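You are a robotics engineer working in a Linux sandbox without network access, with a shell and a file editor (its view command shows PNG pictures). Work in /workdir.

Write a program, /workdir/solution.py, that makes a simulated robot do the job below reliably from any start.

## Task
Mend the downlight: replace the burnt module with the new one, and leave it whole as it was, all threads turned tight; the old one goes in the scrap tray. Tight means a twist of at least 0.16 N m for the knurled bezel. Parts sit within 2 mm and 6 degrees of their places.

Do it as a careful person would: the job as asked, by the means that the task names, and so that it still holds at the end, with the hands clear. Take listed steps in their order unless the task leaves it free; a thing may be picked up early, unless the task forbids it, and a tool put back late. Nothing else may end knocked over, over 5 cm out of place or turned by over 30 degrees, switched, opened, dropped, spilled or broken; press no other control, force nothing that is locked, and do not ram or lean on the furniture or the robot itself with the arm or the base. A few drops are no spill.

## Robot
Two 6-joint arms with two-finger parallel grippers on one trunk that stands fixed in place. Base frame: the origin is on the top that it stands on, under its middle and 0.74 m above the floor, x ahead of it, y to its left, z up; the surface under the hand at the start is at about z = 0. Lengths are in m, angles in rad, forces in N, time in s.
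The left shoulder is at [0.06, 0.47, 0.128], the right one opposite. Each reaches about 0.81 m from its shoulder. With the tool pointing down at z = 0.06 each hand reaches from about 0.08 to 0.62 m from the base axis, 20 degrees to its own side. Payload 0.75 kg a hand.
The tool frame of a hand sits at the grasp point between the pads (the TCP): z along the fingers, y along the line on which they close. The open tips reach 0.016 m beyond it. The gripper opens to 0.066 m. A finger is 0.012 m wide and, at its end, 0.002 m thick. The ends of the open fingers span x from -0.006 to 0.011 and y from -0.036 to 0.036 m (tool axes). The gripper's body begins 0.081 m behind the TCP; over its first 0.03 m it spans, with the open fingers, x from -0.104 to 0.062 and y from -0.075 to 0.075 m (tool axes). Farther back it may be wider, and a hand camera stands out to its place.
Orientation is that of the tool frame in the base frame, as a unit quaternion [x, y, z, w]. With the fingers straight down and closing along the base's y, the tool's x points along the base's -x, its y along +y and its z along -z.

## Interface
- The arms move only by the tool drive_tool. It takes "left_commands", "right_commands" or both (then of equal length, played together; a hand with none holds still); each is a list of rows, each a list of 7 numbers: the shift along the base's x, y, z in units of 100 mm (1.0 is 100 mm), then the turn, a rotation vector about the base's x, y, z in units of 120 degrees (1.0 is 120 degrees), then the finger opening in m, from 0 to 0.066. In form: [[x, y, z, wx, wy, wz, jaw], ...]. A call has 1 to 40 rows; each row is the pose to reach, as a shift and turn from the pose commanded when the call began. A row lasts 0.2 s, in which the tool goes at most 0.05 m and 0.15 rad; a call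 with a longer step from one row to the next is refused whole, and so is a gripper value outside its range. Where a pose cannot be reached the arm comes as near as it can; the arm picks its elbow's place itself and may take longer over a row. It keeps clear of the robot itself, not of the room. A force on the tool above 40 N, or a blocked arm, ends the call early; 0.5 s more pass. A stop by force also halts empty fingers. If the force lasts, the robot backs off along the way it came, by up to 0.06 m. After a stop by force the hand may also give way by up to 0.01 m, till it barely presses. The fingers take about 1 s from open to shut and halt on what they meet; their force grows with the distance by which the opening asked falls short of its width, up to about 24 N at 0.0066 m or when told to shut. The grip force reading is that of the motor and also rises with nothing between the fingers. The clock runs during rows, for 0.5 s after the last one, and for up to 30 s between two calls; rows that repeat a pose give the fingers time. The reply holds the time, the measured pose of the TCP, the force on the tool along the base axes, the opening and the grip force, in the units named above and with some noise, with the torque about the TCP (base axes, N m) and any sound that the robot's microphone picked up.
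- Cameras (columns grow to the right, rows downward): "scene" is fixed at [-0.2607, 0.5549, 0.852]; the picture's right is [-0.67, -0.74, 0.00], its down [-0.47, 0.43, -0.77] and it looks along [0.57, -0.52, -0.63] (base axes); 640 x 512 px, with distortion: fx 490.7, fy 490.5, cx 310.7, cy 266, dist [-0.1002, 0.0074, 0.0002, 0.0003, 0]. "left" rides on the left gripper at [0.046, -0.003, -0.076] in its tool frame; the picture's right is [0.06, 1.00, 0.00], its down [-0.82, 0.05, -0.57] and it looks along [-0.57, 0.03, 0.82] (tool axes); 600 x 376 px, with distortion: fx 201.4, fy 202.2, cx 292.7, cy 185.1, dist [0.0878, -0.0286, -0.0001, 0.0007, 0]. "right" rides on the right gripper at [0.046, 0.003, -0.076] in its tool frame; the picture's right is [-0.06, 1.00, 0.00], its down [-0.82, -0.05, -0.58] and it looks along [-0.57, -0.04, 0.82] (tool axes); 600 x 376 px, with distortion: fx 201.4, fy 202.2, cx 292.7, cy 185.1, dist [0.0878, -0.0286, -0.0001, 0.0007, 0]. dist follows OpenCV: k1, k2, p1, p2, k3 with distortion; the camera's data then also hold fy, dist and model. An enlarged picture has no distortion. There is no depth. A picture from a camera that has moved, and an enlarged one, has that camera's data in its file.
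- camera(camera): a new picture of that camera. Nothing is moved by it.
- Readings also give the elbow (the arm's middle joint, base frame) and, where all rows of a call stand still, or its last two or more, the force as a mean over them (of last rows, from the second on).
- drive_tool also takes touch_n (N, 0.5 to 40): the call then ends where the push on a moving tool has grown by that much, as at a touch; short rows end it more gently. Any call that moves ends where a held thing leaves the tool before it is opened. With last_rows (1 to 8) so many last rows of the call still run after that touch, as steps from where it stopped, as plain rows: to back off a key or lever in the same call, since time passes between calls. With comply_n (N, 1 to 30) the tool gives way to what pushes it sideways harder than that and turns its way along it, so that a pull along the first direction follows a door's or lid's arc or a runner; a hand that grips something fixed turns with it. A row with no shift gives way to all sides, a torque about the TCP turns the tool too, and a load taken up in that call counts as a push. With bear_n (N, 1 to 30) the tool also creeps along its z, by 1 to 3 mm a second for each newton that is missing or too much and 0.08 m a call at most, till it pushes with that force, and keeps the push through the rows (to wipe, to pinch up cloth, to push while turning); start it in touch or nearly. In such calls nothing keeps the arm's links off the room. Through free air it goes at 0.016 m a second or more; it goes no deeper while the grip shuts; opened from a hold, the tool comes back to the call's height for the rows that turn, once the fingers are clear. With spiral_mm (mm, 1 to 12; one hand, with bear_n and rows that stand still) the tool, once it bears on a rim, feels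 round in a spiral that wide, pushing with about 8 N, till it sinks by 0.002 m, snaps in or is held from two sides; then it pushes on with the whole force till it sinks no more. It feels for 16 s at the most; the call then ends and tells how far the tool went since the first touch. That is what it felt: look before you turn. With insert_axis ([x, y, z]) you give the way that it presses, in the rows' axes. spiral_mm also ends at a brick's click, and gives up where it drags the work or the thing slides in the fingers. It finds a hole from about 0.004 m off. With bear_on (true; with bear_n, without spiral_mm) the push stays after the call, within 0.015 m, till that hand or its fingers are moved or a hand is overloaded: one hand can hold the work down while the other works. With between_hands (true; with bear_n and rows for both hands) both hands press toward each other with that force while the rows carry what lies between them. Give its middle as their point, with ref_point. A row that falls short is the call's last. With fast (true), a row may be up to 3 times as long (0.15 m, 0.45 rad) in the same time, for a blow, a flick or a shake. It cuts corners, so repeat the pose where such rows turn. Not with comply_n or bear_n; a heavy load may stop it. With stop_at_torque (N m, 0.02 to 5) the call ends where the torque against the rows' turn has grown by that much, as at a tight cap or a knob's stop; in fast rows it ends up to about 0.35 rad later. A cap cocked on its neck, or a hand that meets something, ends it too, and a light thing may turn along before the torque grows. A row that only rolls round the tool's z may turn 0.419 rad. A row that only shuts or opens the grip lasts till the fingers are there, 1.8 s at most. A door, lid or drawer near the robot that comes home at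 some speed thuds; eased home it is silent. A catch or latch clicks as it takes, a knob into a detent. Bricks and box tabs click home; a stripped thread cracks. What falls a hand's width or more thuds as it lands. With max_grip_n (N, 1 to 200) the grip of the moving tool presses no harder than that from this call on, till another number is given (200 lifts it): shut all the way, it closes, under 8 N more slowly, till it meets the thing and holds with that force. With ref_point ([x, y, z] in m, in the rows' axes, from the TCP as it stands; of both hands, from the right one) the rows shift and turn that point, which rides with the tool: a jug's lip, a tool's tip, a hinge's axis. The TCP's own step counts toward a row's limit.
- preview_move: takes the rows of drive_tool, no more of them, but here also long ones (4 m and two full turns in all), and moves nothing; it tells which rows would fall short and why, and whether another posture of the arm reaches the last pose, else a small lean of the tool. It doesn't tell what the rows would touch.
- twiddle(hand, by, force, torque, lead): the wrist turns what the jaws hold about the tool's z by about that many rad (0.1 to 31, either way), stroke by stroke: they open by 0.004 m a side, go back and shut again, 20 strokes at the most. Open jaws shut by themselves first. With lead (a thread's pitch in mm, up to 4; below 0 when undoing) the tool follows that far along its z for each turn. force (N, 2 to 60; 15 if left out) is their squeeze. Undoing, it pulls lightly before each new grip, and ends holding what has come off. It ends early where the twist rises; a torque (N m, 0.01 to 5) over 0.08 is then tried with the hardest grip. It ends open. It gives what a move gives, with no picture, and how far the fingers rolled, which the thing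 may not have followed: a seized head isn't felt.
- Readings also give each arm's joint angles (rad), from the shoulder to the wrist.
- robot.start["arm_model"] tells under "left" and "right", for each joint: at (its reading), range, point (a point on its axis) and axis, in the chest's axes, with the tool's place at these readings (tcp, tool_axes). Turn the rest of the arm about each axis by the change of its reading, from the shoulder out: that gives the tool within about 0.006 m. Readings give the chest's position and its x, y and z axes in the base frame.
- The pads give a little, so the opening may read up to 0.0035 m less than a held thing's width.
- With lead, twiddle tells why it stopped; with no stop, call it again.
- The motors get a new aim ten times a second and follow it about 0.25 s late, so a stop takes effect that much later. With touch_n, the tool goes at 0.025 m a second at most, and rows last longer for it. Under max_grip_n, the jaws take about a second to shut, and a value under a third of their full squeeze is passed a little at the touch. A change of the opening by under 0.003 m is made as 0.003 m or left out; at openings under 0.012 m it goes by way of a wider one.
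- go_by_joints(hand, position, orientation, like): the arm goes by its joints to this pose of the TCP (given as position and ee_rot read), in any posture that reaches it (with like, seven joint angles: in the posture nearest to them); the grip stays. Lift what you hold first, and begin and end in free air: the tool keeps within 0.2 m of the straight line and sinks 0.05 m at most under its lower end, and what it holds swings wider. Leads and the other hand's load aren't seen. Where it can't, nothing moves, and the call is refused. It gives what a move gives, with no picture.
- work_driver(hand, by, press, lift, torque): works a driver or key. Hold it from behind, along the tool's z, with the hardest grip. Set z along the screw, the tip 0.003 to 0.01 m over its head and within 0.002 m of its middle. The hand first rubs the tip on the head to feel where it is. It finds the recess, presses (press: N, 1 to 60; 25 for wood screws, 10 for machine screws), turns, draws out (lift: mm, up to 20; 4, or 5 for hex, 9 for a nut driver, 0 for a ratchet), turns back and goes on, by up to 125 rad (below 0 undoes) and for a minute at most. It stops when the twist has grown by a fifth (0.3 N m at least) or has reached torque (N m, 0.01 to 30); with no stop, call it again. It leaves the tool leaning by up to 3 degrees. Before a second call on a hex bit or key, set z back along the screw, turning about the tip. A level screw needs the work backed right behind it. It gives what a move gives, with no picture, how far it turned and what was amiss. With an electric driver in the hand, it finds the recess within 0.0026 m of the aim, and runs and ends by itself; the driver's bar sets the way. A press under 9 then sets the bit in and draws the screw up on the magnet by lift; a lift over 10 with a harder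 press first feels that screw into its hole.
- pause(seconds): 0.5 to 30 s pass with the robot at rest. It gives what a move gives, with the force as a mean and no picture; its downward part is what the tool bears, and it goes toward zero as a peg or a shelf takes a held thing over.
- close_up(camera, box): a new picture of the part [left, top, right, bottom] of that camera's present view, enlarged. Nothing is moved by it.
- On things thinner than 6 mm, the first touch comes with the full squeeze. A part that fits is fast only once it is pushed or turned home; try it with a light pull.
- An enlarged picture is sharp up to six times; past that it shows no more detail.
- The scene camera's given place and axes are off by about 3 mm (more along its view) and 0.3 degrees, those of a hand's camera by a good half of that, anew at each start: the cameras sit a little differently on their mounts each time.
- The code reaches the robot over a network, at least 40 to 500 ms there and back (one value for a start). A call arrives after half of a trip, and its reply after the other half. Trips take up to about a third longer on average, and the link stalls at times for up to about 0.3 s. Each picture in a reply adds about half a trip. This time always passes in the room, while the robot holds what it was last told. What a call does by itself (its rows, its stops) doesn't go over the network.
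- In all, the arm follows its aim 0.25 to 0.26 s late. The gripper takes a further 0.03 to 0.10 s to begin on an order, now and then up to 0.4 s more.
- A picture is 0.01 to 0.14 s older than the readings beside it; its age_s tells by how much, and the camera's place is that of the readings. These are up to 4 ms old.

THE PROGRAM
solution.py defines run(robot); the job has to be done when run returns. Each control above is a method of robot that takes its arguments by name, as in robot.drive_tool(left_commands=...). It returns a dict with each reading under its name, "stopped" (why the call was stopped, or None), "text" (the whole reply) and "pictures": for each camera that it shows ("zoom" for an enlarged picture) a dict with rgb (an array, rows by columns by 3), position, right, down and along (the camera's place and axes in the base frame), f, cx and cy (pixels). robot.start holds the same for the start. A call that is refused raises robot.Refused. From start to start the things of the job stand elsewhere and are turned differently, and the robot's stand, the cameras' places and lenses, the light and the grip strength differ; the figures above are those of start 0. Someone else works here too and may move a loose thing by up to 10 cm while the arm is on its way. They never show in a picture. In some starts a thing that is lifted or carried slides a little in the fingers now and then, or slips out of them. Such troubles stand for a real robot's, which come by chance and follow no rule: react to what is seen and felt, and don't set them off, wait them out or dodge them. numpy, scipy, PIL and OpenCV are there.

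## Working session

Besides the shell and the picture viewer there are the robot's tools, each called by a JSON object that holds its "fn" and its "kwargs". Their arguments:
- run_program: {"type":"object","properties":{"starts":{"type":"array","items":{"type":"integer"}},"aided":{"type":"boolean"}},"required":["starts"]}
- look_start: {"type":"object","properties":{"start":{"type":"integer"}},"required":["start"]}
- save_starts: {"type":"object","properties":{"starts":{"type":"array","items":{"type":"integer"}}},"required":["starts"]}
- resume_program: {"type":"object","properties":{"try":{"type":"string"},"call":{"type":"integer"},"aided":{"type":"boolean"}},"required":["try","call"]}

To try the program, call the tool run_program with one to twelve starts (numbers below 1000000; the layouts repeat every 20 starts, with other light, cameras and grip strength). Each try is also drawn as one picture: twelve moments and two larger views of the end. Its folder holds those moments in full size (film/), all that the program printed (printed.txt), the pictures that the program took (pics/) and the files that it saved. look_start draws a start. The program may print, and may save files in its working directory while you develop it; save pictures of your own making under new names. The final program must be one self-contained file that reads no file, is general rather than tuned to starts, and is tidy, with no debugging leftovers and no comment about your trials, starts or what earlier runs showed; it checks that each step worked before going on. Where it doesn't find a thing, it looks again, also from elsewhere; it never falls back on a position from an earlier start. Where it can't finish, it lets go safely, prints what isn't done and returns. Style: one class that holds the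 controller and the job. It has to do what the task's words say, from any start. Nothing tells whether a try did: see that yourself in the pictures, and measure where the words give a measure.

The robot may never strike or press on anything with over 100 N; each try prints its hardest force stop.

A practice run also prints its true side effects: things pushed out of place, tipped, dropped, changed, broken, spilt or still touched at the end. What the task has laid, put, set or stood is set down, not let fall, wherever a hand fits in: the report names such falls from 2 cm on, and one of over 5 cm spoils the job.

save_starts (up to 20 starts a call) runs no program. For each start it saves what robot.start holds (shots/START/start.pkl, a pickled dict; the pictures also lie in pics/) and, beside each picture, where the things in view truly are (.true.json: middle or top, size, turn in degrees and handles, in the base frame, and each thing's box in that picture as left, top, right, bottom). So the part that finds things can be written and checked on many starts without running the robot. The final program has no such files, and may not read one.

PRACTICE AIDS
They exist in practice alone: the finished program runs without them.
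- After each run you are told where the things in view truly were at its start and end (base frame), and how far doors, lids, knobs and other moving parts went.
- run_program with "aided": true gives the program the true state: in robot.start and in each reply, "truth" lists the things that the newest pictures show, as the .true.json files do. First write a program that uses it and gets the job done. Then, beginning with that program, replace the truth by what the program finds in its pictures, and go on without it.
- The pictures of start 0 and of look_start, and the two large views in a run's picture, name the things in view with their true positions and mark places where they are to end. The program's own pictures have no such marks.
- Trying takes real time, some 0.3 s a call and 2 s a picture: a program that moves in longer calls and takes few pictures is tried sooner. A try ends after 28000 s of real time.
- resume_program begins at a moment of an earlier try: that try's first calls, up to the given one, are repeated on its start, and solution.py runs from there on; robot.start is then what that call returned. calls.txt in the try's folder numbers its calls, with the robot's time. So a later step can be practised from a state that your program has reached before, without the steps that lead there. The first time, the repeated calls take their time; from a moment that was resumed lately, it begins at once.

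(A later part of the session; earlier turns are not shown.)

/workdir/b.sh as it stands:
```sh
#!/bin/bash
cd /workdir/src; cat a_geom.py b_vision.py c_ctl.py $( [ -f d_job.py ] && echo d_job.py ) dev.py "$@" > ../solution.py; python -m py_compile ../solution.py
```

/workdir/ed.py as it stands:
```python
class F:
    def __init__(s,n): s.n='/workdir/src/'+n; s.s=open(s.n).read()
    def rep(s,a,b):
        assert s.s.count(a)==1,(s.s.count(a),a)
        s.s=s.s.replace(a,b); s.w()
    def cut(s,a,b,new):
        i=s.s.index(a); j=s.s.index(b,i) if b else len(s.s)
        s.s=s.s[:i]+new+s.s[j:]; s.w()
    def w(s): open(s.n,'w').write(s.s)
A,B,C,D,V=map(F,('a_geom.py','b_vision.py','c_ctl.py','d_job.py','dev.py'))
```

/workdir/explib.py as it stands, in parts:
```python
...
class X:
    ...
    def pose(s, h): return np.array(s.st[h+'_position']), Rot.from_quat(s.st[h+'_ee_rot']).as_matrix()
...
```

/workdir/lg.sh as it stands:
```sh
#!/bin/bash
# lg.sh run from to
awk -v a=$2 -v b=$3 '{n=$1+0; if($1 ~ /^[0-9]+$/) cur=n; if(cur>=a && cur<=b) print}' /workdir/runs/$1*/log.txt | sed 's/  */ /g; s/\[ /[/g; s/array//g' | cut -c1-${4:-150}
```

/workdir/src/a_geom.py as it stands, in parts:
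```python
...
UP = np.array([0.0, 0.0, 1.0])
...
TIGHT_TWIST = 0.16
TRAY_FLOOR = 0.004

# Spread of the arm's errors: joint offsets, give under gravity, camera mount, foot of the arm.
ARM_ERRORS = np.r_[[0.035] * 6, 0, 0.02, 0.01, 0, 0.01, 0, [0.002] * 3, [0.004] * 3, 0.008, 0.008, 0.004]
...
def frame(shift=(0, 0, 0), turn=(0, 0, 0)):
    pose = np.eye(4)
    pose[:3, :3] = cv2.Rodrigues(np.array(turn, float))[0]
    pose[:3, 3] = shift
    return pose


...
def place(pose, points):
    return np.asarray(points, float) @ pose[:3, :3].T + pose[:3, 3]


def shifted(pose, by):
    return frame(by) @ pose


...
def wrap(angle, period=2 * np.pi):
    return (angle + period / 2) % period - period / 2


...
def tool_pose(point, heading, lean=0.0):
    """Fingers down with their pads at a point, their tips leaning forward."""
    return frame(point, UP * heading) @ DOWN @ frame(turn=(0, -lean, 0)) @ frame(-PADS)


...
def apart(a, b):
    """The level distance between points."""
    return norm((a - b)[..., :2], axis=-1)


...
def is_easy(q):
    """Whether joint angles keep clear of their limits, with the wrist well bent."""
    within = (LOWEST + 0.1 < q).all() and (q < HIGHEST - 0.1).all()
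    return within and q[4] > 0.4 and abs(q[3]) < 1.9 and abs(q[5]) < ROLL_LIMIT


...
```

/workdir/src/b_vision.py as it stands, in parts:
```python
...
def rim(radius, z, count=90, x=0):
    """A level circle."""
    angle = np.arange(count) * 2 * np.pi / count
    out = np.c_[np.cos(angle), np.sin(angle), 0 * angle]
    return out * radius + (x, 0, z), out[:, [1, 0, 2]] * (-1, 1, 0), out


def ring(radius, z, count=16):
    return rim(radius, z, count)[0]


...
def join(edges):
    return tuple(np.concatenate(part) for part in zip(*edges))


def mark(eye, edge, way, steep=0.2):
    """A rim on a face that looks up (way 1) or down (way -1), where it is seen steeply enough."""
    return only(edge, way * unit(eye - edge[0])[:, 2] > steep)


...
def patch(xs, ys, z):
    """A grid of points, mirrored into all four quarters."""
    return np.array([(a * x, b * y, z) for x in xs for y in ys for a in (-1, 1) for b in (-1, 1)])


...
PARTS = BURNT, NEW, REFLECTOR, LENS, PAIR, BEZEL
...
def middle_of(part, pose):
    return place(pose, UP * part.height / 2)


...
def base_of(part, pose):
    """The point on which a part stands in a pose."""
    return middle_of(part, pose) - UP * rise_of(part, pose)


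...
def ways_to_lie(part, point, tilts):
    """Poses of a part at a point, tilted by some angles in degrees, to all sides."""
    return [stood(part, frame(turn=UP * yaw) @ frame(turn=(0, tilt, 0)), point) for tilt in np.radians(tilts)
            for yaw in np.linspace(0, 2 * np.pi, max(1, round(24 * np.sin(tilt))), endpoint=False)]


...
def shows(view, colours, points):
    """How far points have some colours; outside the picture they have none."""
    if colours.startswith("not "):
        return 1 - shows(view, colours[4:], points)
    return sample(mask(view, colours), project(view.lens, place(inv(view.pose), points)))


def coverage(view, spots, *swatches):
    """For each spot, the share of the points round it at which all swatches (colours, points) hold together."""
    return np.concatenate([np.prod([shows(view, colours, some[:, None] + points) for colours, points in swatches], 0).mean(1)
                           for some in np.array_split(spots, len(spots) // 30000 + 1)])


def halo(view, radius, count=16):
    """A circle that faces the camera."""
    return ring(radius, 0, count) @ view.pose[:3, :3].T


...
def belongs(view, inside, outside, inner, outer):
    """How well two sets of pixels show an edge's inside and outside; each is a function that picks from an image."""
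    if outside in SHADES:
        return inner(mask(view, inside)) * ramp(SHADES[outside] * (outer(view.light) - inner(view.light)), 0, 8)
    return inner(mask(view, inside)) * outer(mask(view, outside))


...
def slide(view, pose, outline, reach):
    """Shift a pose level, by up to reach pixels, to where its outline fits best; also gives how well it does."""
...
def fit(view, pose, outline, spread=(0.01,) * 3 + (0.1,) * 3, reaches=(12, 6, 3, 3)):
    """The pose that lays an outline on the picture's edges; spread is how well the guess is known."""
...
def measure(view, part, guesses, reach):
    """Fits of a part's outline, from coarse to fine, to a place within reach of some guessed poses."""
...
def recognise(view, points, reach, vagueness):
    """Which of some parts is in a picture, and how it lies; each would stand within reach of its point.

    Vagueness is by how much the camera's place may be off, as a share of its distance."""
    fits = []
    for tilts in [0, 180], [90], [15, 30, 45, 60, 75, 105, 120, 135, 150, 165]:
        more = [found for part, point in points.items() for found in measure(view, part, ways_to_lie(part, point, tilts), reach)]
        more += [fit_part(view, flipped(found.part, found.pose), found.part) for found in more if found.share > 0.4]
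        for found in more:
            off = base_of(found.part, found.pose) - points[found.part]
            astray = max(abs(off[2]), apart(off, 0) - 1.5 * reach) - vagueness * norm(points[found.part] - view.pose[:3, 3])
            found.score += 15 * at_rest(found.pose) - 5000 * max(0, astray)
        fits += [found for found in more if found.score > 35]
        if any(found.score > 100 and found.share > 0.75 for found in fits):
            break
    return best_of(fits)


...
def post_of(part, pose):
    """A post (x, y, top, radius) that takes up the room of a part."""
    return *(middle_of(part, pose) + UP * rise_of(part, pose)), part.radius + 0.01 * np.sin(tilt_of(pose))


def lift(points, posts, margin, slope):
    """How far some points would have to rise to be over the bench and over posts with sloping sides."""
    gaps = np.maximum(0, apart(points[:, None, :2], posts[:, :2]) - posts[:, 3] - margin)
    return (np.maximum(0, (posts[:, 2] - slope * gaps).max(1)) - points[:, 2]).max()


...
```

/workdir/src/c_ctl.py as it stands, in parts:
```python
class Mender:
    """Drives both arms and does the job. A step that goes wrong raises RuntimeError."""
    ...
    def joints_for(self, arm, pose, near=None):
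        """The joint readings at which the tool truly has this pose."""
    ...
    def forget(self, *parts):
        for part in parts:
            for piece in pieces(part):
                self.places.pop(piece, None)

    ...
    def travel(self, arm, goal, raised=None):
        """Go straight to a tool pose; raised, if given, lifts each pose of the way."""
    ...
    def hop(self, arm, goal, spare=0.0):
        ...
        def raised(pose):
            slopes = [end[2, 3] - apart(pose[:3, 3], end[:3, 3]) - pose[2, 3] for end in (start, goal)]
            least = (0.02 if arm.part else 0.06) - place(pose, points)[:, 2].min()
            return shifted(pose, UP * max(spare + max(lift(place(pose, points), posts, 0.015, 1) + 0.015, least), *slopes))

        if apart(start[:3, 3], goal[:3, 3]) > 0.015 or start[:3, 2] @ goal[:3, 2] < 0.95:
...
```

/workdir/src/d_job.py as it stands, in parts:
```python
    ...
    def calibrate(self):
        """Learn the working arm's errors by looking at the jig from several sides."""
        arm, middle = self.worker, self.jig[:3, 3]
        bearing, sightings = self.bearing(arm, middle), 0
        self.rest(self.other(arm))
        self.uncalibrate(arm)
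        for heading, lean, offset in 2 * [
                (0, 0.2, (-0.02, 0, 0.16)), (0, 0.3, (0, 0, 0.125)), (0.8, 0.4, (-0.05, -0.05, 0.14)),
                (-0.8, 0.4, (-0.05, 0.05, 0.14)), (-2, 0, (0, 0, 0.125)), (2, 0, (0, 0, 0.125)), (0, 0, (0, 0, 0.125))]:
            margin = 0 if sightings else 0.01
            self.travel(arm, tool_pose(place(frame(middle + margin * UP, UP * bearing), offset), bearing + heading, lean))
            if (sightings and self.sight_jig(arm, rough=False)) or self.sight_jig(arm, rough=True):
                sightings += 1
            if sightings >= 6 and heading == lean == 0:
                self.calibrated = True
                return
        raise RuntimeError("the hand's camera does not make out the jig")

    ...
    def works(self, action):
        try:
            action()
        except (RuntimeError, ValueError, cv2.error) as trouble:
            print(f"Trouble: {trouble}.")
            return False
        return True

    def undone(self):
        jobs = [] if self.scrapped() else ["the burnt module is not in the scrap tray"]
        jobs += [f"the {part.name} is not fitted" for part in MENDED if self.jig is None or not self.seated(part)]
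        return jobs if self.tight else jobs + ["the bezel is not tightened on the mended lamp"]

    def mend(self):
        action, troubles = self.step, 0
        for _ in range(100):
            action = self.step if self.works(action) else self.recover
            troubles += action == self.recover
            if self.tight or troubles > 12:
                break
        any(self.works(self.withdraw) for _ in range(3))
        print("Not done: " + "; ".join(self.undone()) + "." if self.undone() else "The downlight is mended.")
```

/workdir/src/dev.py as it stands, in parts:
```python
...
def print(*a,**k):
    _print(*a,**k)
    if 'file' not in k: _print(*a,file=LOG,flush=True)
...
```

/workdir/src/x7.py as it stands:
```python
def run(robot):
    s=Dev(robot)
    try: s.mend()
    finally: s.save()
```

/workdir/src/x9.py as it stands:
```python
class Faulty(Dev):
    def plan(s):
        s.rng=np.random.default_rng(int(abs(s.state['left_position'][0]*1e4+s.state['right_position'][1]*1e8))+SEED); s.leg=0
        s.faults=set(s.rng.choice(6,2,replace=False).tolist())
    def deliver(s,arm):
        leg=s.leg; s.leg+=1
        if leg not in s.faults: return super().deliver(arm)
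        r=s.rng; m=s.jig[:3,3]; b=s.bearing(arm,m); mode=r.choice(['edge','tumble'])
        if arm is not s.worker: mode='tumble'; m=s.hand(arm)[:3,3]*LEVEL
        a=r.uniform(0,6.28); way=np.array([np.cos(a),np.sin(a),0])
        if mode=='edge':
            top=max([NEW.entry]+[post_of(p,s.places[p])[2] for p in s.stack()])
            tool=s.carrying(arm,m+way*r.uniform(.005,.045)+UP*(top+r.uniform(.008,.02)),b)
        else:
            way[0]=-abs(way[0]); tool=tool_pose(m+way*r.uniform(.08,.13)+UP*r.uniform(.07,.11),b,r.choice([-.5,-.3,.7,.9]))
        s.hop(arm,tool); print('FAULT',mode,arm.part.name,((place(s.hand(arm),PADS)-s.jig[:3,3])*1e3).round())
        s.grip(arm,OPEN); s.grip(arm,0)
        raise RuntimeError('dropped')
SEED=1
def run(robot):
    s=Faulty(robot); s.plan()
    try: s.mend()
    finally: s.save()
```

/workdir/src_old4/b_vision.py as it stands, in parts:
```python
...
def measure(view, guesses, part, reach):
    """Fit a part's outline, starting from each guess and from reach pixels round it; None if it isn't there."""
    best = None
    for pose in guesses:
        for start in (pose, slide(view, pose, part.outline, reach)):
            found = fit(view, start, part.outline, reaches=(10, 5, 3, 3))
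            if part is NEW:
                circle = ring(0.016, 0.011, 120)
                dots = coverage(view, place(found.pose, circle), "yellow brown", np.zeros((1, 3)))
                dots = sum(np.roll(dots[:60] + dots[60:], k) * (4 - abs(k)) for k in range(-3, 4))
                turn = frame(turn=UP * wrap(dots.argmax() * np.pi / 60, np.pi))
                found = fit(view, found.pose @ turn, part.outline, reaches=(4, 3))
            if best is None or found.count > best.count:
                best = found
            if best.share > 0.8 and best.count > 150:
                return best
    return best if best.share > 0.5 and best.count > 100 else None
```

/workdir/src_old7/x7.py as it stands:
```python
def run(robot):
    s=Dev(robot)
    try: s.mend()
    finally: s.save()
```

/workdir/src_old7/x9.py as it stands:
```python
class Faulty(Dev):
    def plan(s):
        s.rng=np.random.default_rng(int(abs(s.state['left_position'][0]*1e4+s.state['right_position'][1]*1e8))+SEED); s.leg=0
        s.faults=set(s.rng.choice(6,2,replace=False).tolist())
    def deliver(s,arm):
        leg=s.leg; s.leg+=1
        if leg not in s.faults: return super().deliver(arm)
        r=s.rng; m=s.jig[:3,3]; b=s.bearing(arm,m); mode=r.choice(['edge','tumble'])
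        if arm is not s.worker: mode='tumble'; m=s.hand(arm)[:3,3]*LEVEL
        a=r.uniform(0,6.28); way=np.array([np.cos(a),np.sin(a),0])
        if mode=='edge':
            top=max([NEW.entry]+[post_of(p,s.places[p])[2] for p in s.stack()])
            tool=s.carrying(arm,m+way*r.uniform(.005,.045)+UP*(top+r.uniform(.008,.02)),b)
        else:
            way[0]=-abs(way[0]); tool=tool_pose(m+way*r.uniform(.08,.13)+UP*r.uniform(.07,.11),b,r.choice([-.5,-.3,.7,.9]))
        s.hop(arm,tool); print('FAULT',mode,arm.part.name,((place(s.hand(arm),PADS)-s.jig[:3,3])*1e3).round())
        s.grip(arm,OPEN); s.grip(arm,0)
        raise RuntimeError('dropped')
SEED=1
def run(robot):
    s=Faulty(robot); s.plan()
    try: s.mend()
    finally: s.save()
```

```bash
cd /workdir; grep -n "Trouble\|FAULT" runs/034_start37*/log.txt; ./lg.sh 034_start46 0 9999 | grep -A40 SNUG | tail -60
```

```text
127:FAULT tumble bezel [-86.  85. 110.]
130:Trouble: dropped.
135:Trouble: the left arm does not get where it is sent.
263:FAULT tumble new module [ -82. -230.   84.]
266:Trouble: dropped.
394 536 SNUG right 0.33999999999999997
395 536 roll 0.05 r [-0.6 -1.2 76.4] tilt [0.2 0. ] q6 -0.92 F [-0.1, 0.7, 0.4] M [-0.14, 0.34, 0.28] w 0.056
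396 537 roll 0.05 r [-0.6 -1.2 76.4] tilt [0.2 -0.1] q6 -0.88 F [1.1, 0.5, 0.1] M [-0.15, 0.28, 0.29] w 0.056
397 538 roll 0.05 r [-0.7 -1.2 76.3] tilt [0.3 0. ] q6 -0.82 F [0.6, 1.0, 1.2] M [-0.08, 0.32, 0.32] w 0.056
398 539 roll 0.05 r [-0.6 -1.2 76.3] tilt [0.3 -0.1] q6 -0.78 F [1.1, 0.8, 1.8] M [-0.14, 0.11, 0.36] w 0.056
399 540 grip r [-1.3 -2.3 76.4] tilt [0. -0.4] q6 -0.77 F [-0.5, -2.3, -0.6] M [0.06, -0.02, 0.07] w 0.066
400 542 roll 0.77 r [-1.2 -1.9 76.4] tilt [0.1 -0.2] q6 -0.01 F [-0.9, -2.7, -0.6] M [-0.02, 0.01, 0.02] w 0.066
401 542 inspect bezel at [0.09 0.13 48.88] tilt 0.2 yaw 0.4 d [0.09 0.13 0.26] 0.2
401 542 CLASP right 0.049003239371581006 -2.8
402 544 roll -2.80 r [-1.6 -0.4 76.7] tilt [-0. 0.1] q6 -2.78 F [-1.3, -0.6, 0.2] M [0.07, -0.01, -0.04] w 0.066
402 544 SETTLE right 0.001
403 545 . -0.0 r [0.8 1.1 75.9] tilt [-0.1 0. ] q6 -2.79 F [-1.6, -4.1, -1.0] M [0.01, 0.02, -0.05] w 0.066
404 546 . 0.0 r [1. 1.2 75.9] tilt [-0.1 0. ] q6 -2.79 F [2.3, 2.5, -0.2] M [0.01, 0.0, -0.03] w 0.066
405 547 . 0.0 r [0.3 -1. 73.1] tilt [-0.1 -0.4] q6 -2.78 F [2.4, 2.9, -0.8] M [-0.01, 0.01, 0.04] w 0.066
406 548 . 1.7 r [-0.1 -0.7 73.9] tilt [-0.2 -0.4] q6 -2.78 F [-0.8, -2.4, -1.0] M [0.04, -0.04, 0.03] w 0.066
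407 549 . 1.2 r [-0.5 -0.7 74.6] tilt [-0.3 -0.4] q6 -2.78 F [-0.9, -2.3, -1.2] M [0.04, -0.04, 0.04] w 0.066
408 551 grip r [-0.5 -0.7 75.1] tilt [-0.3 -0.4] q6 -2.78 F [0.0, -1.8, 0.3] M [-0.06, 0.12, 0.02] w 0.0561
409 552 >> ['stopped in row 2 (right hand): the torque grew by the amount asked; the commanded pose is now the measured one']
409 552 roll 5.60 r [-0.1 -0.7 75.2] tilt [-0.2 -0.5] q6 -2.73 F [-0.8, 0.0, -0.3] M [-0.17, -0.36, -0.32] w 0.0555
409 552 SNUG right 0.31
410 552 roll 0.05 r [-0.5 -0.9 75.3] tilt [-0.3 -0.5] q6 -2.72 F [-0.6, -1.3, -1.1] M [0.04, -0.06, 0.18] w 0.0555
411 553 roll 0.05 r [-0.2 -0.6 75.3] tilt [-0.3 -0.4] q6 -2.68 F [1.4, 0.0, 2.7] M [-0.07, 0.03, 0.3] w 0.0553
412 554 roll 0.05 r [-0.4 -0.8 75.3] tilt [-0.3 -0.5] q6 -2.62 F [0.2, -0.7, 0.8] M [0.09, 0.19, 0.33] w 0.0553
413 556 grip r [-0.3 -0. 75.2] tilt [-0.3 -0.3] q6 -2.61 F [-0.4, -0.7, 0.1] M [0.08, -0.01, 0.04] w 0.066
414 558 roll 2.61 r [0.6 0.5 73. ] tilt [0.1 0.1] q6 -0.01 F [-0.3, 0.7, -0.3] M [0.04, -0.01, 0.03] w 0.066
415 558 inspect bezel at [-0.08 0.04 49.07] tilt 0.3 yaw 0.4 d [-0.08 0.04 0.72] 0.3
The bezel is down and holds a twist of over 0.21 N m.
415 558 LET_GO right
415 558 CREEP right 0.008
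416 559 . 8.0 r [-1. -2.8 77.7] tilt [-0.5 -1.1] q6 0.00 F [-0.5, 0.3, -2.2] M [0.01, -0.03, 0.04] w 0.066
417 560 . 8.0 r [1.2 -0.1 89. ] tilt [0. -0.4] q6 0.00 F [-0.1, -0.5, -2.8] M [0.09, 0.0, -0.06] w 0.066
418 561 . 8.0 r [1.4 -0.1 96.8] tilt [0.2 -0.2] q6 0.00 F [-0.8, -0.5, -1.3] M [0.07, -0.01, -0.01] w 0.066
419 562 . 6.9 r [1.9 -1.1 104. ] tilt [0.2 -0.2] q6 -0.00 F [-0.2, 0.8, -1.8] M [0.04, -0.01, -0.03] w 0.066
420 563 travel err [0.2 -0.3 0. ] r [2. -1.5 122. ] tilt [0.2 -0.2] q6 -0.00 F [-0.7, 0.3, -1.8] M [0.02, 0.0, -0.04] w 0.066
420 563 ==== withdraw {'burn': [274, 227, 15, 2], 'new ': [274, -52, 68, 0], 'refl': [275, -52, 80, 0], 'lens': [275, -52, 91, 0], 'beze': [274, -52, 
421 564 REST left
421 564 REST right
422 566 travel err [-0. -0.5 -0.3] r [2.2 -1.8 137.7] tilt [0.2 -0.2] q6 -0.01 F [-0.4, -0.8, -1.8] M [0.03, -0.01, -0.05] w 0.066
423 570 travel err [-0.1 -0.8 7.3] r [-3.8 -418.8 267.3] tilt [1.3 0.1] q6 0.03 F [-0.4, 0.2, -2.5] M [0.02, -0.04, 0.05] w 0.066
The downlight is mended.
```

```bash
cd /workdir; ./lg.sh 034_start40 270 276 200; ./lg.sh 034_start40 283 289 200;  ./lg.sh 034_start40 310 316 200; sed -n 120,145p runs/034_start37*/log.txt | cut -c1-220
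```

```text
270 411 sight scene [250. -98.12 0. ] ['refl'] share 0.77 score 104 reflector at [243.49 -102.57 -4.09] tilt 90.3 yaw -3.5
270 411 ==== step {'beze': [240, -151, 26, 0], 'lens': [260, -49, 7, 180], 'burn': [362, 144, 11, 0], 'new ': [367, -146, 68, 0], 'refl': [243, -103, 23, 90]}
270 411 TAKE reflector
270 411 REST left
270 411 APPROACH right reflector 
271 417 travel err [1.4 1.4 2.7] r [-121.8 44.1 85.3] tilt [0.1 0.1] q6 1.05 F [-0.7, -0.6, -1.0] M [-0.02, -0.03, 0.04] w 0.0616
272 417 correct True share 0.89 [0. 0. 0. 0. 0. -0.]
272 417 sight right [243.49 -102.57 22.54] ['refl'] share 0.89 score 112 reflector at [239.38 -99.21 0.06] tilt 89.8 yaw -176.3
272 417 GRASP right reflector 
273 419 travel err [-0. 1.2 -1.5] r [-127.3 47.3 55.5] tilt [-0. 0.1] q6 1.06 F [0.1, 0.2, 0.7] M [0.01, -0.02, 0.04] w 0.0616
273 419 CREEP right 0.007
274 420 . -7.0 r [-127.4 47.7 55.2] tilt [0.2 0.6] q6 1.06 F [-1.3, -1.1, 17.1] M [-0.68, 0.13, -0.04] w 0.0622
275 421 . -7.0 r [-127.2 50.3 55.9] tilt [0.6 1.8] q6 1.06 F [-3.0, -2.9, 34.0] M [-1.33, 0.33, -0.03] w 0.0622
Trouble: the fingers meet something on their way to the reflector.
275 421 ==== recover {'beze': [240, -151, 26, 0], 'lens': [260, -49, 7, 180], 'burn': [362, 144, 11, 0], 'new ': [367, -146, 68, 0]}
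276 423 LET_GO right
276 423 CREEP right 0.008
283 430 sight scene [246.87 -97.5 0. ] ['refl'] share 0.76 score 101 reflector at [243.77 -103.69 -4.95] tilt 90.2 yaw -7.4
283 430 ==== step {'beze': [240, -151, 26, 0], 'lens': [260, -49, 7, 180], 'burn': [362, 144, 11, 0], 'new ': [367, -146, 68, 0], 'refl': [244, -104, 23, 90]}
283 430 TAKE reflector
283 430 REST left
283 430 APPROACH right reflector 
284 438 travel err [-0.1 0.7 -0.1] r [-123. 42.4 82.5] tilt [-0.1 -0.1] q6 -2.09 F [-0.2, 0.0, -1.8] M [0.02, -0.05, -0.01] w 0.0616
285 438 sight right [243.77 -103.69 22.53] ['refl'] share 0.94 score 144 reflector at [239.32 -100.1 -0.26] tilt 90.1 yaw 3.8
285 438 GRASP right reflector 
286 440 travel err [-0.7 2.2 1.4] r [-128.1 47.4 58.1] tilt [0. 0.3] q6 -2.07 F [0.5, -0.3, 1.3] M [-0.05, -0.02, 0.06] w 0.0616
286 440 CREEP right 0.007
287 441 . -7.0 r [-128.4 47.5 55.3] tilt [0.1 0.5] q6 -2.07 F [-1.0, 0.1, 13.5] M [-0.56, 0.0, -0.08] w 0.0619
288 442 . -7.0 r [-128.4 47.8 55.6] tilt [0.4 1.3] q6 -2.08 F [-2.6, -1.5, 21.3] M [-0.82, 0.02, -0.15] w 0.0619
Trouble: the fingers meet something on their way to the reflector.
288 442 ==== recover {'beze': [240, -151, 26, 0], 'lens': [260, -49, 7, 180], 'burn': [362, 144, 11, 0], 'new ': [367, -146, 68, 0]}
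289 444 LET_GO right
289 444 CREEP right 0.008
310 478 inspect reflector at [239.48 -101.28 10.46] tilt 89.8 yaw -136.2 d [0.73 -1.15 -0.39] 0.8
310 478 ==== step {'beze': [240, -151, 26, 0], 'lens': [260, -49, 7, 180], 'burn': [362, 144, 11, 0], 'new ': [367, -146, 68, 0]}
311 478 SET_DOWN right [340. -360. 0.]
312 480 travel err [-0.5 -0.9 0.9] r [-127.4 43.6 87. ] tilt [-57.3 -1.7] q6 2.18 F [-0.2, 0.0, -3.2] M [0.03, -0.02, -0.03] w 0.0428
313 488 travel err [2.1 -0.1 6.7] r [-24.5 -213.5 29.4] tilt [-1. -0.] q6 0.78 F [-3.6, 1.4, 0.3] M [0.05, 0.0, -0.08] w 0.0428
314 490 travel err [-0.3 -0.2 0.6] r [-27. -213.7 23.3] tilt [0. -0.] q6 0.77 F [0.3, 0.5, 1.6] M [0.01, 0.04, 0.0] w 0.0431
314 490 CREEP right 
315 490 >> ['stopped in row 1 (right hand): the held thing left the tool; the commanded pose is now the measured one']
Trouble: stopped in row 1 (right hand): the held thing left the tool; the commanded pose is now the measured one.
315 490 ==== recover {'beze': [240, -151, 26, 0], 'lens': [260, -49, 7, 180], 'burn': [362, 144, 11, 0], 'new ': [367, -146, 68, 0]}
316 492 LET_GO right
 91   173     .   5.0 l [  0.   -0.9 100.1] tilt [ 0.5 -0.2] q6 -0.00 F [0.9, -0.6, -2.1] M [0.01, -0.03, 0.04] w 0.0556
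 92   174     .   5.0 l [  1.8  -0.  106.8] tilt [-0.1  0.3] q6 -0.00 F [1.2, -1.1, -1.2] M [-0.02, 0.02, -0.03] w 0.0556
 93   176     .   2.4 l [  0.8   1.2 107.4] tilt [0.2 0. ] q6 -0.01 F [-0.2, -0.5, -2.1] M [-0.03, -0.08, -0.05] w 0.0556
 94   177     .   1.8 l [  0.2  -0.2 109.9] tilt [0.1 0.1] q6 -0.02 F [-0.1, 0.3, -3.4] M [0.0, -0.05, -0.07] w 0.0556
 95   177   inspect bezel at [  0.06  -0.37 111.92] tilt 0.1 yaw -179.8 d [-0.18 -0.22  2.09] 0.0
 95   177 ==== step {'burn': [360, 52, 68, 0], 'refl': [360, 52, 80, 0], 'lens': [360, 52, 91, 0], 'new ': [356, -129, 8, 0]}
 96   186 travel err [-4.2 -0.7  2.2] l [-86.3  85.4 109.7] tilt [-19.5  28.6] q6 -2.09 F [1.1, -2.9, -0.1] M [-0.02, -0.02, 0.01] w 0.0556
FAULT tumble bezel [-86.  85. 110.]
 97   187 grip l [-86.3  85.7 109.7] tilt [-19.5  28.6] q6 -2.11 F [0.7, -0.9, -0.2] M [-0.02, 0.06, -0.05] w 0.0656
 98   189 grip l [-86.7  85.6 110.3] tilt [-19.5  28.8] q6 -2.20 F [0.6, -1.1, 0.0] M [-0.01, -0.06, 0.02] w 0.0
Trouble: dropped.
 98   189 ==== recover {'burn': [360, 52, 68, 0], 'refl': [360, 52, 80, 0], 'lens': [360, 52, 91, 0], 'new ': [356, -129, 8, 0]}
 99   191 LET_GO left
100   193   grip l [-86.3  86.1 110.6] tilt [ 25.8 -36.9] q6 -2.11 F [1.4, -1.8, 0.2] M [-0.02, 0.05, 0.03] w 0.0659
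100   193   CREEP left  0.008
Trouble: the left arm does not get where it is sent.
101   195 ==== recover {'burn': [360, 52, 68, 0], 'refl': [360, 52, 80, 0], 'lens': [360, 52, 91, 0], 'new ': [356, -129, 8, 0]}
102   197 REVIEW
102   197   REST right
103   205   travel err [ 9.7  6.8 -1.3] l [ 10.3   7.3 128.7] tilt [11.  -9.3] q6 -0.07 F [-3.2, 2.4, -0.5] M [-0.06, -0.01, 0.04] w 0.0659
104   205   sight left [360.  52.   0.] ['burn', 'refl', 'lens', 'refl', 'beze'] share 0.95 score 214 reflector with its lens at [-0.19  0.34 70.99] tilt 0.5 yaw 0.0
104   205 ==== step {'burn': [360, 52, 68, 0], 'new ': [356, -129, 8, 0], 'refl': [360, 52, 80, 1], 'lens': [360, 52, 91, 1]}
104   205 FIND
104   205   scan scene bezel
106   205   sight scene [265.33 138.8    0.  ] ['beze'] share 0.98 score 160 bezel at [266.99 143.92  -2.6 ] tilt 0.3 yaw -0.0
106   205 ==== step {'burn': [360, 52, 68, 0], 'new ': [356, -129, 8, 0], 'refl': [360, 52, 80, 1], 'lens': [360, 52, 91, 1], 'beze': [267, 144, 26, 0]}
```

```bash
cd /workdir; cat > p4.py <<'E'
from ed import *
D.cut('    def mend(self)',None,'''    def mend(self):
        """Work step by step, recovering from each trouble, until the lamp is whole or there is no getting on."""
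        action, troubles = self.step, 0
        for _ in range(MOST_STEPS):
            if self.works(action):
                action = self.step
            else:
                action, troubles = self.recover, troubles + 1
            if self.tight or troubles > MOST_TROUBLES:
                break
        for _ in range(3):
            if self.works(self.withdraw):
                break
        print("Not done: " + "; ".join(self.undone()) + "." if self.undone() else "The downlight is mended.")
''')
A.rep('TRAY_FLOOR = 0.004\n','TRAY_FLOOR = 0.004\nMOST_STEPS, MOST_TROUBLES = 100, 12\n')
E
python p4.py
cat > src/z_run.py <<'E'


def run(robot):
    Mender(robot).mend()
E
cat > fin.sh <<'E'
#!/bin/bash
cd /workdir/src; cat a_geom.py b_vision.py c_ctl.py d_job.py z_run.py > ../mine/final.py; python -m py_compile ../mine/final.py
E
chmod +x fin.sh; ./fin.sh
cat > lint.py <<'E'
import ast,re,collections
s=open('mine/final.py').read(); t=ast.parse(s)
words=collections.Counter(re.findall(r'\w+',s))
for n in ast.walk(t):
    if isinstance(n,ast.FunctionDef) and words[n.name]<2: print('unused',n.name)
    if isinstance(n,ast.FunctionDef):
        names=collections.Counter(x.id for x in ast.walk(n) if isinstance(x,ast.Name) and isinstance(x.ctx,ast.Load))
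        for x in ast.walk(n):
            if isinstance(x,ast.Name) and isinstance(x.ctx,ast.Store) and not names[x.id] and x.id!='_': print('unused var',n.name,x.id)
            if isinstance(x,ast.arg) and not names[x.arg] and x.arg!='self': print('unused arg',n.name,x.arg)
for w,c in words.items():
    if c==1 and w.isupper() and len(w)>2: print('const',w)
for i,l in enumerate(s.split('\n'),1):
    if len(l)>120: print(i,len(l),l.strip())
print(len(s.split('\n')))
E
python lint.py; python -m pyflakes --version
```

```text
unused run
unused __init__
const INTER_AREA
const INTER_LINEAR
const BORDER_CONSTANT
const BORDER_REPLICATE
346 127 return [(mark(eye, rim(radius, z), 1, 0.5), "any", shade) for radius, shade in ((0.01636, "lighter"), (0.01486, "darker"))]
407 122 [("blue", patch([0.005, 0.017], [0.034, 0.044], 0.031))], [("dim", ring(0.024, 0.1))], [("pale", ring(0.008, 0.097))],
498 125 return np.concatenate([np.prod([shows(view, colours, some[:, None] + points) for colours, points in swatches], 0).mean(1)
533 122 score *= coverage(view, spots, *(("green red known", side * halo(view, 1.2 * size + 0.005)) for side in (1, -1))) ** 2
600 122 fits = belongs(view, inside, outside, partial(sample, pixels=lines[:, :-4]), partial(sample, pixels=lines[:, 4:]))
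636 126 found = fit(view, found.pose @ frame(turn=UP * wrap(dots.argmax() * np.pi / 60, np.pi)), part.outline, reaches=(4, 3))
652 123 slid = sorted((slide(small, pose, part.outline, int(reach * scale * factor)) for pose in guesses), key=lambda x: -x[1])
663 129 more = [found for part, point in points.items() for found in measure(view, part, ways_to_lie(part, point, tilts), reach)]
667 124 astray = max(abs(off[2]), apart(off, 0) - 1.5 * reach) - vagueness * norm(points[found.part] - view.pose[:3, 3])
809 122 return [part for part in PARTS if part in self.places and apart(middle_of(part, self.places[part]), point) < 0.02]
815 122 """What is to be taken first at a part's place, and its pose. The lens stays in the reflector if it sits there."""
919 123 return shifted(pose, UP * max(spare + max(lift(place(pose, points), posts, 0.015, 1) + 0.015, least), *slopes))
1064 128 self.forget(*(part for part in pile if part.entry >= found.part.entry or post_of(part, self.places[part])[2] > top))
1172 122 self.travel(arm, tool_pose(place(frame(middle + margin * UP, UP * bearing), offset), bearing + heading, lean))
1227 121 return ((cost, tool) for cost, tool in sorted(options, key=itemgetter(0)) if is_easy(self.joints_for(arm, tool)))
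1572
python3.13: No module named pyflakes
```

```bash
cd /workdir; cat > p5.py <<'E'
from ed import *
B.rep('''    return [(mark(eye, rim(radius, z), 1, 0.5), "any", shade) for radius, shade in ((0.01636, "lighter"), (0.01486, "darker"))]
''','''    return [(mark(eye, rim(0.01636, z), 1, 0.5), "any", "lighter"),
            (mark(eye, rim(0.01486, z), 1, 0.5), "any", "darker")]
''')
B.rep('''    [("blue", patch([0.005, 0.017], [0.034, 0.044], 0.031))], [("dim", ring(0.024, 0.1))], [("pale", ring(0.008, 0.097))],
''','''    [("blue", patch([0.005, 0.017], [0.034, 0.044], 0.031))],
    [("dim", ring(0.024, 0.1))], [("pale", ring(0.008, 0.097))],
''')
B.rep('''    return np.concatenate([np.prod([shows(view, colours, some[:, None] + points) for colours, points in swatches], 0).mean(1)
                           for some in np.array_split(spots, len(spots) // 30000 + 1)])
''','''    return np.concatenate([
        np.prod([shows(view, colours, some[:, None] + points) for colours, points in swatches], 0).mean(1)
        for some in np.array_split(spots, len(spots) // 30000 + 1)])
''')
B.rep('''    score *= coverage(view, spots, *(("green red known", side * halo(view, 1.2 * size + 0.005)) for side in (1, -1))) ** 2
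''','''    surround = halo(view, 1.2 * size + 0.005)
    score *= coverage(view, spots, ("green red known", surround), ("green red known", -surround)) ** 2
''')
B.rep('''        fits = belongs(view, inside, outside, partial(sample, pixels=lines[:, :-4]), partial(sample, pixels=lines[:, 4:]))
''','''        inner, outer = partial(sample, pixels=lines[:, :-4]), partial(sample, pixels=lines[:, 4:])
        fits = belongs(view, inside, outside, inner, outer)
''')
B.rep('''        found = fit(view, found.pose @ frame(turn=UP * wrap(dots.argmax() * np.pi / 60, np.pi)), part.outline, reaches=(4, 3))
''','''        turn = frame(turn=UP * wrap(dots.argmax() * np.pi / 60, np.pi))
        found = fit(view, found.pose @ turn, part.outline, reaches=(4, 3))
''')
B.rep('''    slid = sorted((slide(small, pose, part.outline, int(reach * scale * factor)) for pose in guesses), key=lambda x: -x[1])
''','''    slid = [slide(small, pose, part.outline, int(reach * scale * factor)) for pose in guesses]
    slid.sort(key=itemgetter(1), reverse=True)
''')
B.rep('''        more = [found for part, point in points.items() for found in measure(view, part, ways_to_lie(part, point, tilts), reach)]
''','''        more = [found for part, point in points.items()
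                for found in measure(view, part, ways_to_lie(part, point, tilts), reach)]
''')
B.rep('''            off = base_of(found.part, found.pose) - points[found.part]
            astray = max(abs(off[2]), apart(off, 0) - 1.5 * reach) - vagueness * norm(points[found.part] - view.pose[:3, 3])
''','''            point = points[found.part]
            off = base_of(found.part, found.pose) - point
            astray = max(abs(off[2]), apart(off, 0) - 1.5 * reach) - vagueness * norm(point - view.pose[:3, 3])
''')
C.rep('''        return [part for part in PARTS if part in self.places and apart(middle_of(part, self.places[part]), point) < 0.02]
''','''        return [part for part in PARTS
                if part in self.places and apart(middle_of(part, self.places[part]), point) < 0.02]
''')
C.rep('''"""What is to be taken first at a part's place, and its pose. The lens stays in the reflector if it sits there."""''','''"""What is to be taken first at a part's place, and its pose. A lens that sits in the reflector stays there."""''')
C.rep('''            least = (0.02 if arm.part else 0.06) - place(pose, points)[:, 2].min()
            return shifted(pose, UP * max(spare + max(lift(place(pose, points), posts, 0.015, 1) + 0.015, least), *slopes))
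''','''            outside = place(pose, points)
            needed = max(lift(outside, posts, 0.015, 1) + 0.015, (0.02 if arm.part else 0.06) - outside[:, 2].min())
            return shifted(pose, UP * max(spare + needed, *slopes))
''')
C.rep('''            self.forget(*(part for part in pile if part.entry >= found.part.entry or post_of(part, self.places[part])[2] > top))
''','''            self.forget(*(part for part in pile
                          if part.entry >= found.part.entry or post_of(part, self.places[part])[2] > top))
''')
D.rep('''            margin = 0 if sightings else 0.01
            self.travel(arm, tool_pose(place(frame(middle + margin * UP, UP * bearing), offset), bearing + heading, lean))
''','''            point = place(frame(middle, UP * bearing), offset) + UP * (0 if sightings else 0.01)
            self.travel(arm, tool_pose(point, bearing + heading, lean))
''')
D.rep('''        return ((cost, tool) for cost, tool in sorted(options, key=itemgetter(0)) if is_easy(self.joints_for(arm, tool)))
''','''        options.sort(key=itemgetter(0))
        return ((cost, tool) for cost, tool in options if is_easy(self.joints_for(arm, tool)))
''')
E
python p5.py; ./fin.sh; python lint.py; sed -i "s/^SEED=1/SEED=1/" src/x9.py; ./b.sh x7.py
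```

```text
unused run
unused __init__
const INTER_AREA
const INTER_LINEAR
const BORDER_CONSTANT
const BORDER_REPLICATE
1585
```

{"fn": "run_program", "kwargs": {"starts": [61,62,63,64,65,66,67,68,69,70,71,72]}}

```text
start 61: the program ran to its end; ended at 484 s after 371 calls; force stops 0; side effects: none; picture: runs/035_start61/film.png
truly, at the start (base frame, m): new module middle [0.266, -0.196, 0.008], turned -11.0 degrees; frosted lens middle [0.367, -0.15, 0.091], turned -90.0 degrees; knurled bezel middle [0.367, -0.15, 0.074], turned -90.0 degrees; scrap tray top [0.357, 0.135, 0.004], turned -87.0 degrees; scrap tray middle [0.357, 0.135, 0.018], turned -87.0 degrees; leaflet middle [0.559, -0.037, 0.133], turned -87.0 degrees
truly, at the end (base frame, m): round reflector middle [0.366, -0.151, 0.08], turned -88.0 degrees; frosted lens middle [0.366, -0.151, 0.091], turned -88.0 degrees; knurled bezel middle [0.367, -0.15, 0.075], turned 114.0 degrees; burnt module middle [0.358, 0.135, 0.012], turned -50.0 degrees; scrap tray top [0.357, 0.135, 0.004], turned -87.0 degrees; scrap tray middle [0.357, 0.135, 0.018], turned -87.0 degrees
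The bezel is down and holds a twist of over 0.27 N m.
The downlight is mended.

start 62: the program ran to its end; ended at 445 s after 354 calls; force stops 0; side effects: none; picture: runs/035_start62/film.png
truly, at the start (base frame, m): new module middle [0.09, -0.259, 0.008], turned 104.0 degrees; frosted lens middle [0.267, -0.1, 0.091], turned -90.0 degrees; knurled bezel middle [0.267, -0.1, 0.074], turned -90.0 degrees; scrap tray top [0.257, 0.185, 0.004], turned -87.0 degrees; scrap tray middle [0.257, 0.185, 0.018], turned -87.0 degrees; leaflet middle [0.481, -0.191, 0.133], turned -99.0 degrees
truly, at the end (base frame, m): frosted lens middle [0.267, -0.099, 0.091], turned -89.0 degrees; knurled bezel middle [0.267, -0.1, 0.075], turned 118.0 degrees; burnt module middle [0.255, 0.186, 0.012], turned -52.0 degrees; scrap tray top [0.257, 0.185, 0.004], turned -87.0 degrees; scrap tray middle [0.257, 0.185, 0.018], turned -87.0 degrees; leaflet middle [0.481, -0.191, 0.133], turned -99.0 degrees; screw holder middle [0.167, 0.76, 0.008], turned -90.0 degrees
The bezel is down and holds a twist of over 0.26 N m.
The downlight is mended.

start 63: the program ran to its end; ended at 489 s after 383 calls; force stops 0; side effects: none; picture: runs/035_start63/film.png
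truly, at the start (base frame, m): new module middle [0.25, -0.169, 0.008], turned 38.0 degrees; frosted lens middle [0.317, -0.05, 0.091], turned -90.0 degrees; knurled bezel middle [0.317, -0.05, 0.074], turned -90.0 degrees; scrap tray top [0.307, 0.235, 0.004], turned -87.0 degrees; leaflet middle [0.507, -0.187, 0.133], turned -92.0 degrees; scrap tray middle [0.307, 0.235, 0.018], turned -87.0 degrees
truly, at the end (base frame, m): round reflector middle [0.317, -0.049, 0.08], turned -88.0 degrees; frosted lens middle [0.318, -0.049, 0.091], turned -88.0 degrees; knurled bezel middle [0.317, -0.05, 0.074], turned 96.0 degrees; burnt module middle [0.306, 0.233, 0.012], turned -34.0 degrees; scrap tray top [0.307, 0.235, 0.004], turned -87.0 degrees; scrap tray middle [0.307, 0.235, 0.018], turned -87.0 degrees; leaflet middle [0.507, -0.187, 0.133], turned -92.0 degrees; screw holder middle [0.217, 0.81, 0.008], turned -90.0 degrees
The bezel is down and holds a twist of over 0.26 N m.
The downlight is mended.

start 64: the program ran to its end; ended at 589 s after 358 calls; force stops 0; side effects: none; picture: runs/035_start64/film.png
truly, at the start (base frame, m): new module middle [0.181, -0.297, 0.008], turned -129.0 degrees; frosted lens middle [0.317, -0.05, 0.091], turned -90.0 degrees; knurled bezel middle [0.317, -0.05, 0.074], turned -90.0 degrees; scrap tray top [0.307, 0.235, 0.004], turned -87.0 degrees; leaflet middle [0.499, -0.163, 0.133], turned -81.0 degrees; scrap tray middle [0.307, 0.235, 0.018], turned -87.0 degrees
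truly, at the end (base frame, m): frosted lens middle [0.317, -0.05, 0.091], turned -89.0 degrees; knurled bezel middle [0.317, -0.05, 0.075], turned 112.0 degrees; burnt module middle [0.306, 0.234, 0.012], turned -43.0 degrees; scrap tray top [0.307, 0.235, 0.004], turned -87.0 degrees; scrap tray middle [0.307, 0.235, 0.018], turned -87.0 degrees; leaflet middle [0.499, -0.163, 0.133], turned -81.0 degrees
The bezel is down and holds a twist of over 0.24 N m.
The downlight is mended.

start 65: the program ran to its end; ended at 509 s after 364 calls; force stops 0; side effects: none; picture: runs/035_start65/film.png
truly, at the start (base frame, m): new module middle [0.289, -0.261, 0.008], turned -173.0 degrees; frosted lens middle [0.317, -0.1, 0.091], turned -90.0 degrees; knurled bezel middle [0.317, -0.1, 0.074], turned -90.0 degrees; scrap tray top [0.307, 0.185, 0.004], turned -87.0 degrees; scrap tray middle [0.307, 0.185, 0.018], turned -87.0 degrees; leaflet middle [0.565, -0.047, 0.133], turned -89.0 degrees
truly, at the end (base frame, m): new module middle [0.317, -0.1, 0.068], turned -90.0 degrees; frosted lens middle [0.318, -0.1, 0.091], turned -87.0 degrees; knurled bezel middle [0.317, -0.1, 0.075], turned 112.0 degrees; burnt module middle [0.307, 0.183, 0.012], turned -52.0 degrees; scrap tray top [0.307, 0.185, 0.004], turned -87.0 degrees; screw holder middle [0.217, 0.76, 0.008], turned -90.0 degrees; scrap tray middle [0.307, 0.185, 0.018], turned -87.0 degrees
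The bezel is down and holds a twist of over 0.26 N m.
The downlight is mended.

start 66: the program ran to its end; ended at 577 s after 502 calls; force stops 0; side effects: none; picture: runs/035_start66/film.png
truly, at the start (base frame, m): new module middle [0.221, -0.226, 0.008], turned -113.0 degrees; frosted lens middle [0.267, -0.05, 0.091], turned -90.0 degrees; knurled bezel middle [0.267, -0.05, 0.074], turned -90.0 degrees; scrap tray top [0.257, 0.235, 0.004], turned -87.0 degrees; leaflet middle [0.472, -0.167, 0.133], turned -86.0 degrees; scrap tray middle [0.257, 0.235, 0.018], turned -87.0 degrees
truly, at the end (base frame, m): round reflector middle [0.266, -0.05, 0.08], turned -52.0 degrees; frosted lens middle [0.266, -0.05, 0.091], turned -92.0 degrees; knurled bezel middle [0.267, -0.05, 0.075], turned 119.0 degrees; burnt module middle [0.256, 0.233, 0.012], turned -47.0 degrees; scrap tray top [0.258, 0.235, 0.004], turned -87.0 degrees; scrap tray middle [0.258, 0.235, 0.018], turned -87.0 degrees; leaflet middle [0.472, -0.167, 0.133], turned -86.0 degrees
Trouble: the reflector with its lens is not in the hand as it should be.
The bezel is down and holds a twist of over 0.24 N m.
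The downlight is mended.

start 67: the program ran to its end; ended at 453 s after 351 calls; force stops 0; side effects: none; picture: runs/035_start67/film.png
truly, at the start (base frame, m): new module middle [0.389, -0.279, 0.008], turned -111.0 degrees; frosted lens middle [0.367, -0.15, 0.091], turned -90.0 degrees; knurled bezel middle [0.367, -0.15, 0.074], turned -90.0 degrees; scrap tray top [0.357, 0.135, 0.004], turned -87.0 degrees; scrap tray middle [0.357, 0.135, 0.018], turned -87.0 degrees; leaflet middle [0.575, -0.173, 0.133], turned -85.0 degrees
truly, at the end (base frame, m): frosted lens middle [0.368, -0.15, 0.091], turned -90.0 degrees; knurled bezel middle [0.367, -0.15, 0.075], turned 117.0 degrees; burnt module middle [0.356, 0.134, 0.012], turned -58.0 degrees; scrap tray top [0.357, 0.135, 0.004], turned -87.0 degrees; scrap tray middle [0.357, 0.135, 0.018], turned -87.0 degrees
The bezel is down and holds a twist of over 0.24 N m.
The downlight is mended.

start 68: the program ran to its end; ended at 448 s after 376 calls; force stops 0; side effects: none; picture: runs/035_start68/film.png
truly, at the start (base frame, m): new module middle [0.429, -0.338, 0.008], turned 5.0 degrees; frosted lens middle [0.367, -0.1, 0.091], turned -90.0 degrees; knurled bezel middle [0.367, -0.1, 0.074], turned -90.0 degrees; scrap tray top [0.357, 0.185, 0.004], turned -87.0 degrees; scrap tray middle [0.357, 0.185, 0.018], turned -87.0 degrees; leaflet middle [0.576, -0.007, 0.133], turned -81.0 degrees
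truly, at the end (base frame, m): frosted lens middle [0.367, -0.1, 0.09], turned -90.0 degrees; knurled bezel middle [0.367, -0.1, 0.075], turned 108.0 degrees; burnt module middle [0.358, 0.186, 0.012], turned -52.0 degrees; scrap tray top [0.357, 0.185, 0.004], turned -87.0 degrees; screw holder middle [0.267, 0.76, 0.008], turned -90.0 degrees; scrap tray middle [0.357, 0.185, 0.018], turned -87.0 degrees
The bezel is down and holds a twist of over 0.24 N m.
The downlight is mended.

start 69: the program ran to its end; ended at 681 s after 521 calls; force stops 0; side effects: none; picture: runs/035_start69/film.png
truly, at the start (base frame, m): new module middle [0.338, -0.245, 0.008], turned -26.0 degrees; frosted lens middle [0.367, -0.05, 0.091], turned -90.0 degrees; knurled bezel middle [0.367, -0.05, 0.074], turned -90.0 degrees; scrap tray top [0.357, 0.235, 0.004], turned -87.0 degrees; scrap tray middle [0.357, 0.235, 0.018], turned -87.0 degrees; leaflet middle [0.582, -0.035, 0.133], turned -80.0 degrees
truly, at the end (base frame, m): round reflector middle [0.366, -0.05, 0.08], turned -9.0 degrees; frosted lens middle [0.366, -0.05, 0.091], turned -90.0 degrees; knurled bezel middle [0.367, -0.05, 0.075], turned 112.0 degrees; burnt module middle [0.359, 0.233, 0.012], turned -30.0 degrees; scrap tray top [0.357, 0.235, 0.004], turned -87.0 degrees; scrap tray middle [0.357, 0.235, 0.018], turned -87.0 degrees
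Trouble: the reflector with its lens is not in the hand as it should be.
Trouble: the fingers missed the reflector.
The bezel is down and holds a twist of over 0.28 N m.
The downlight is mended.

start 70: the program ran to its end; ended at 437 s after 360 calls; force stops 0; side effects: none; picture: runs/035_start70/film.png
truly, at the start (base frame, m): new module middle [0.252, -0.057, 0.008], turned 109.0 degrees; frosted lens middle [0.317, 0.05, 0.091], turned -90.0 degrees; knurled bezel middle [0.317, 0.05, 0.074], turned -90.0 degrees; scrap tray top [0.307, 0.335, 0.004], turned -87.0 degrees; leaflet middle [0.491, -0.053, 0.133], turned -92.0 degrees; scrap tray middle [0.307, 0.335, 0.018], turned -87.0 degrees
truly, at the end (base frame, m): round reflector middle [0.317, 0.049, 0.08], turned -89.0 degrees; frosted lens middle [0.316, 0.049, 0.091], turned -89.0 degrees; knurled bezel middle [0.317, 0.05, 0.075], turned 112.0 degrees; burnt module middle [0.308, 0.335, 0.012], turned -59.0 degrees; scrap tray top [0.307, 0.335, 0.004], turned -87.0 degrees; scrap tray middle [0.307, 0.335, 0.018], turned -87.0 degrees
The bezel is down and holds a twist of over 0.26 N m.
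The downlight is mended.

start 71: the program ran to its end; ended at 435 s after 339 calls; force stops 0; side effects: none; picture: runs/035_start71/film.png
truly, at the start (base frame, m): new module middle [0.138, -0.063, 0.008], turned 101.0 degrees; frosted lens middle [0.317, 0.0, 0.091], turned -90.0 degrees; knurled bezel middle [0.317, 0.0, 0.074], turned -90.0 degrees; scrap tray top [0.307, 0.285, 0.004], turned -87.0 degrees; leaflet middle [0.517, -0.141, 0.133], turned -84.0 degrees; scrap tray middle [0.307, 0.285, 0.018], turned -87.0 degrees
truly, at the end (base frame, m): new module middle [0.317, 0.0, 0.067], turned 90.0 degrees; round reflector middle [0.317, 0.0, 0.08], turned -89.0 degrees; frosted lens middle [0.317, 0.0, 0.09], turned -90.0 degrees; knurled bezel middle [0.317, 0.0, 0.075], turned 116.0 degrees; burnt module middle [0.308, 0.288, 0.012], turned -66.0 degrees; scrap tray top [0.307, 0.285, 0.004], turned -87.0 degrees; scrap tray middle [0.307, 0.285, 0.018], turned -87.0 degrees
The bezel is down and holds a twist of over 0.26 N m.
The downlight is mended.

start 72: the program ran to its end; ended at 463 s after 344 calls; force stops 0; side effects: none; picture: runs/035_start72/film.png
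truly, at the start (base frame, m): new module middle [0.142, -0.062, 0.008], turned -130.0 degrees; frosted lens middle [0.367, 0.0, 0.091], turned -90.0 degrees; knurled bezel middle [0.367, 0.0, 0.074], turned -90.0 degrees; scrap tray top [0.357, 0.285, 0.004], turned -87.0 degrees; scrap tray middle [0.357, 0.285, 0.018], turned -87.0 degrees; leaflet middle [0.618, 0.061, 0.133], turned -93.0 degrees
truly, at the end (base frame, m): frosted lens middle [0.367, 0.0, 0.091], turned -90.0 degrees; knurled bezel middle [0.367, 0.0, 0.075], turned 113.0 degrees; burnt module middle [0.356, 0.286, 0.012], turned -66.0 degrees; scrap tray top [0.357, 0.285, 0.004], turned -87.0 degrees; scrap tray middle [0.357, 0.285, 0.018], turned -87.0 degrees
The bezel is down and holds a twist of over 0.27 N m.
The downlight is mended.
```

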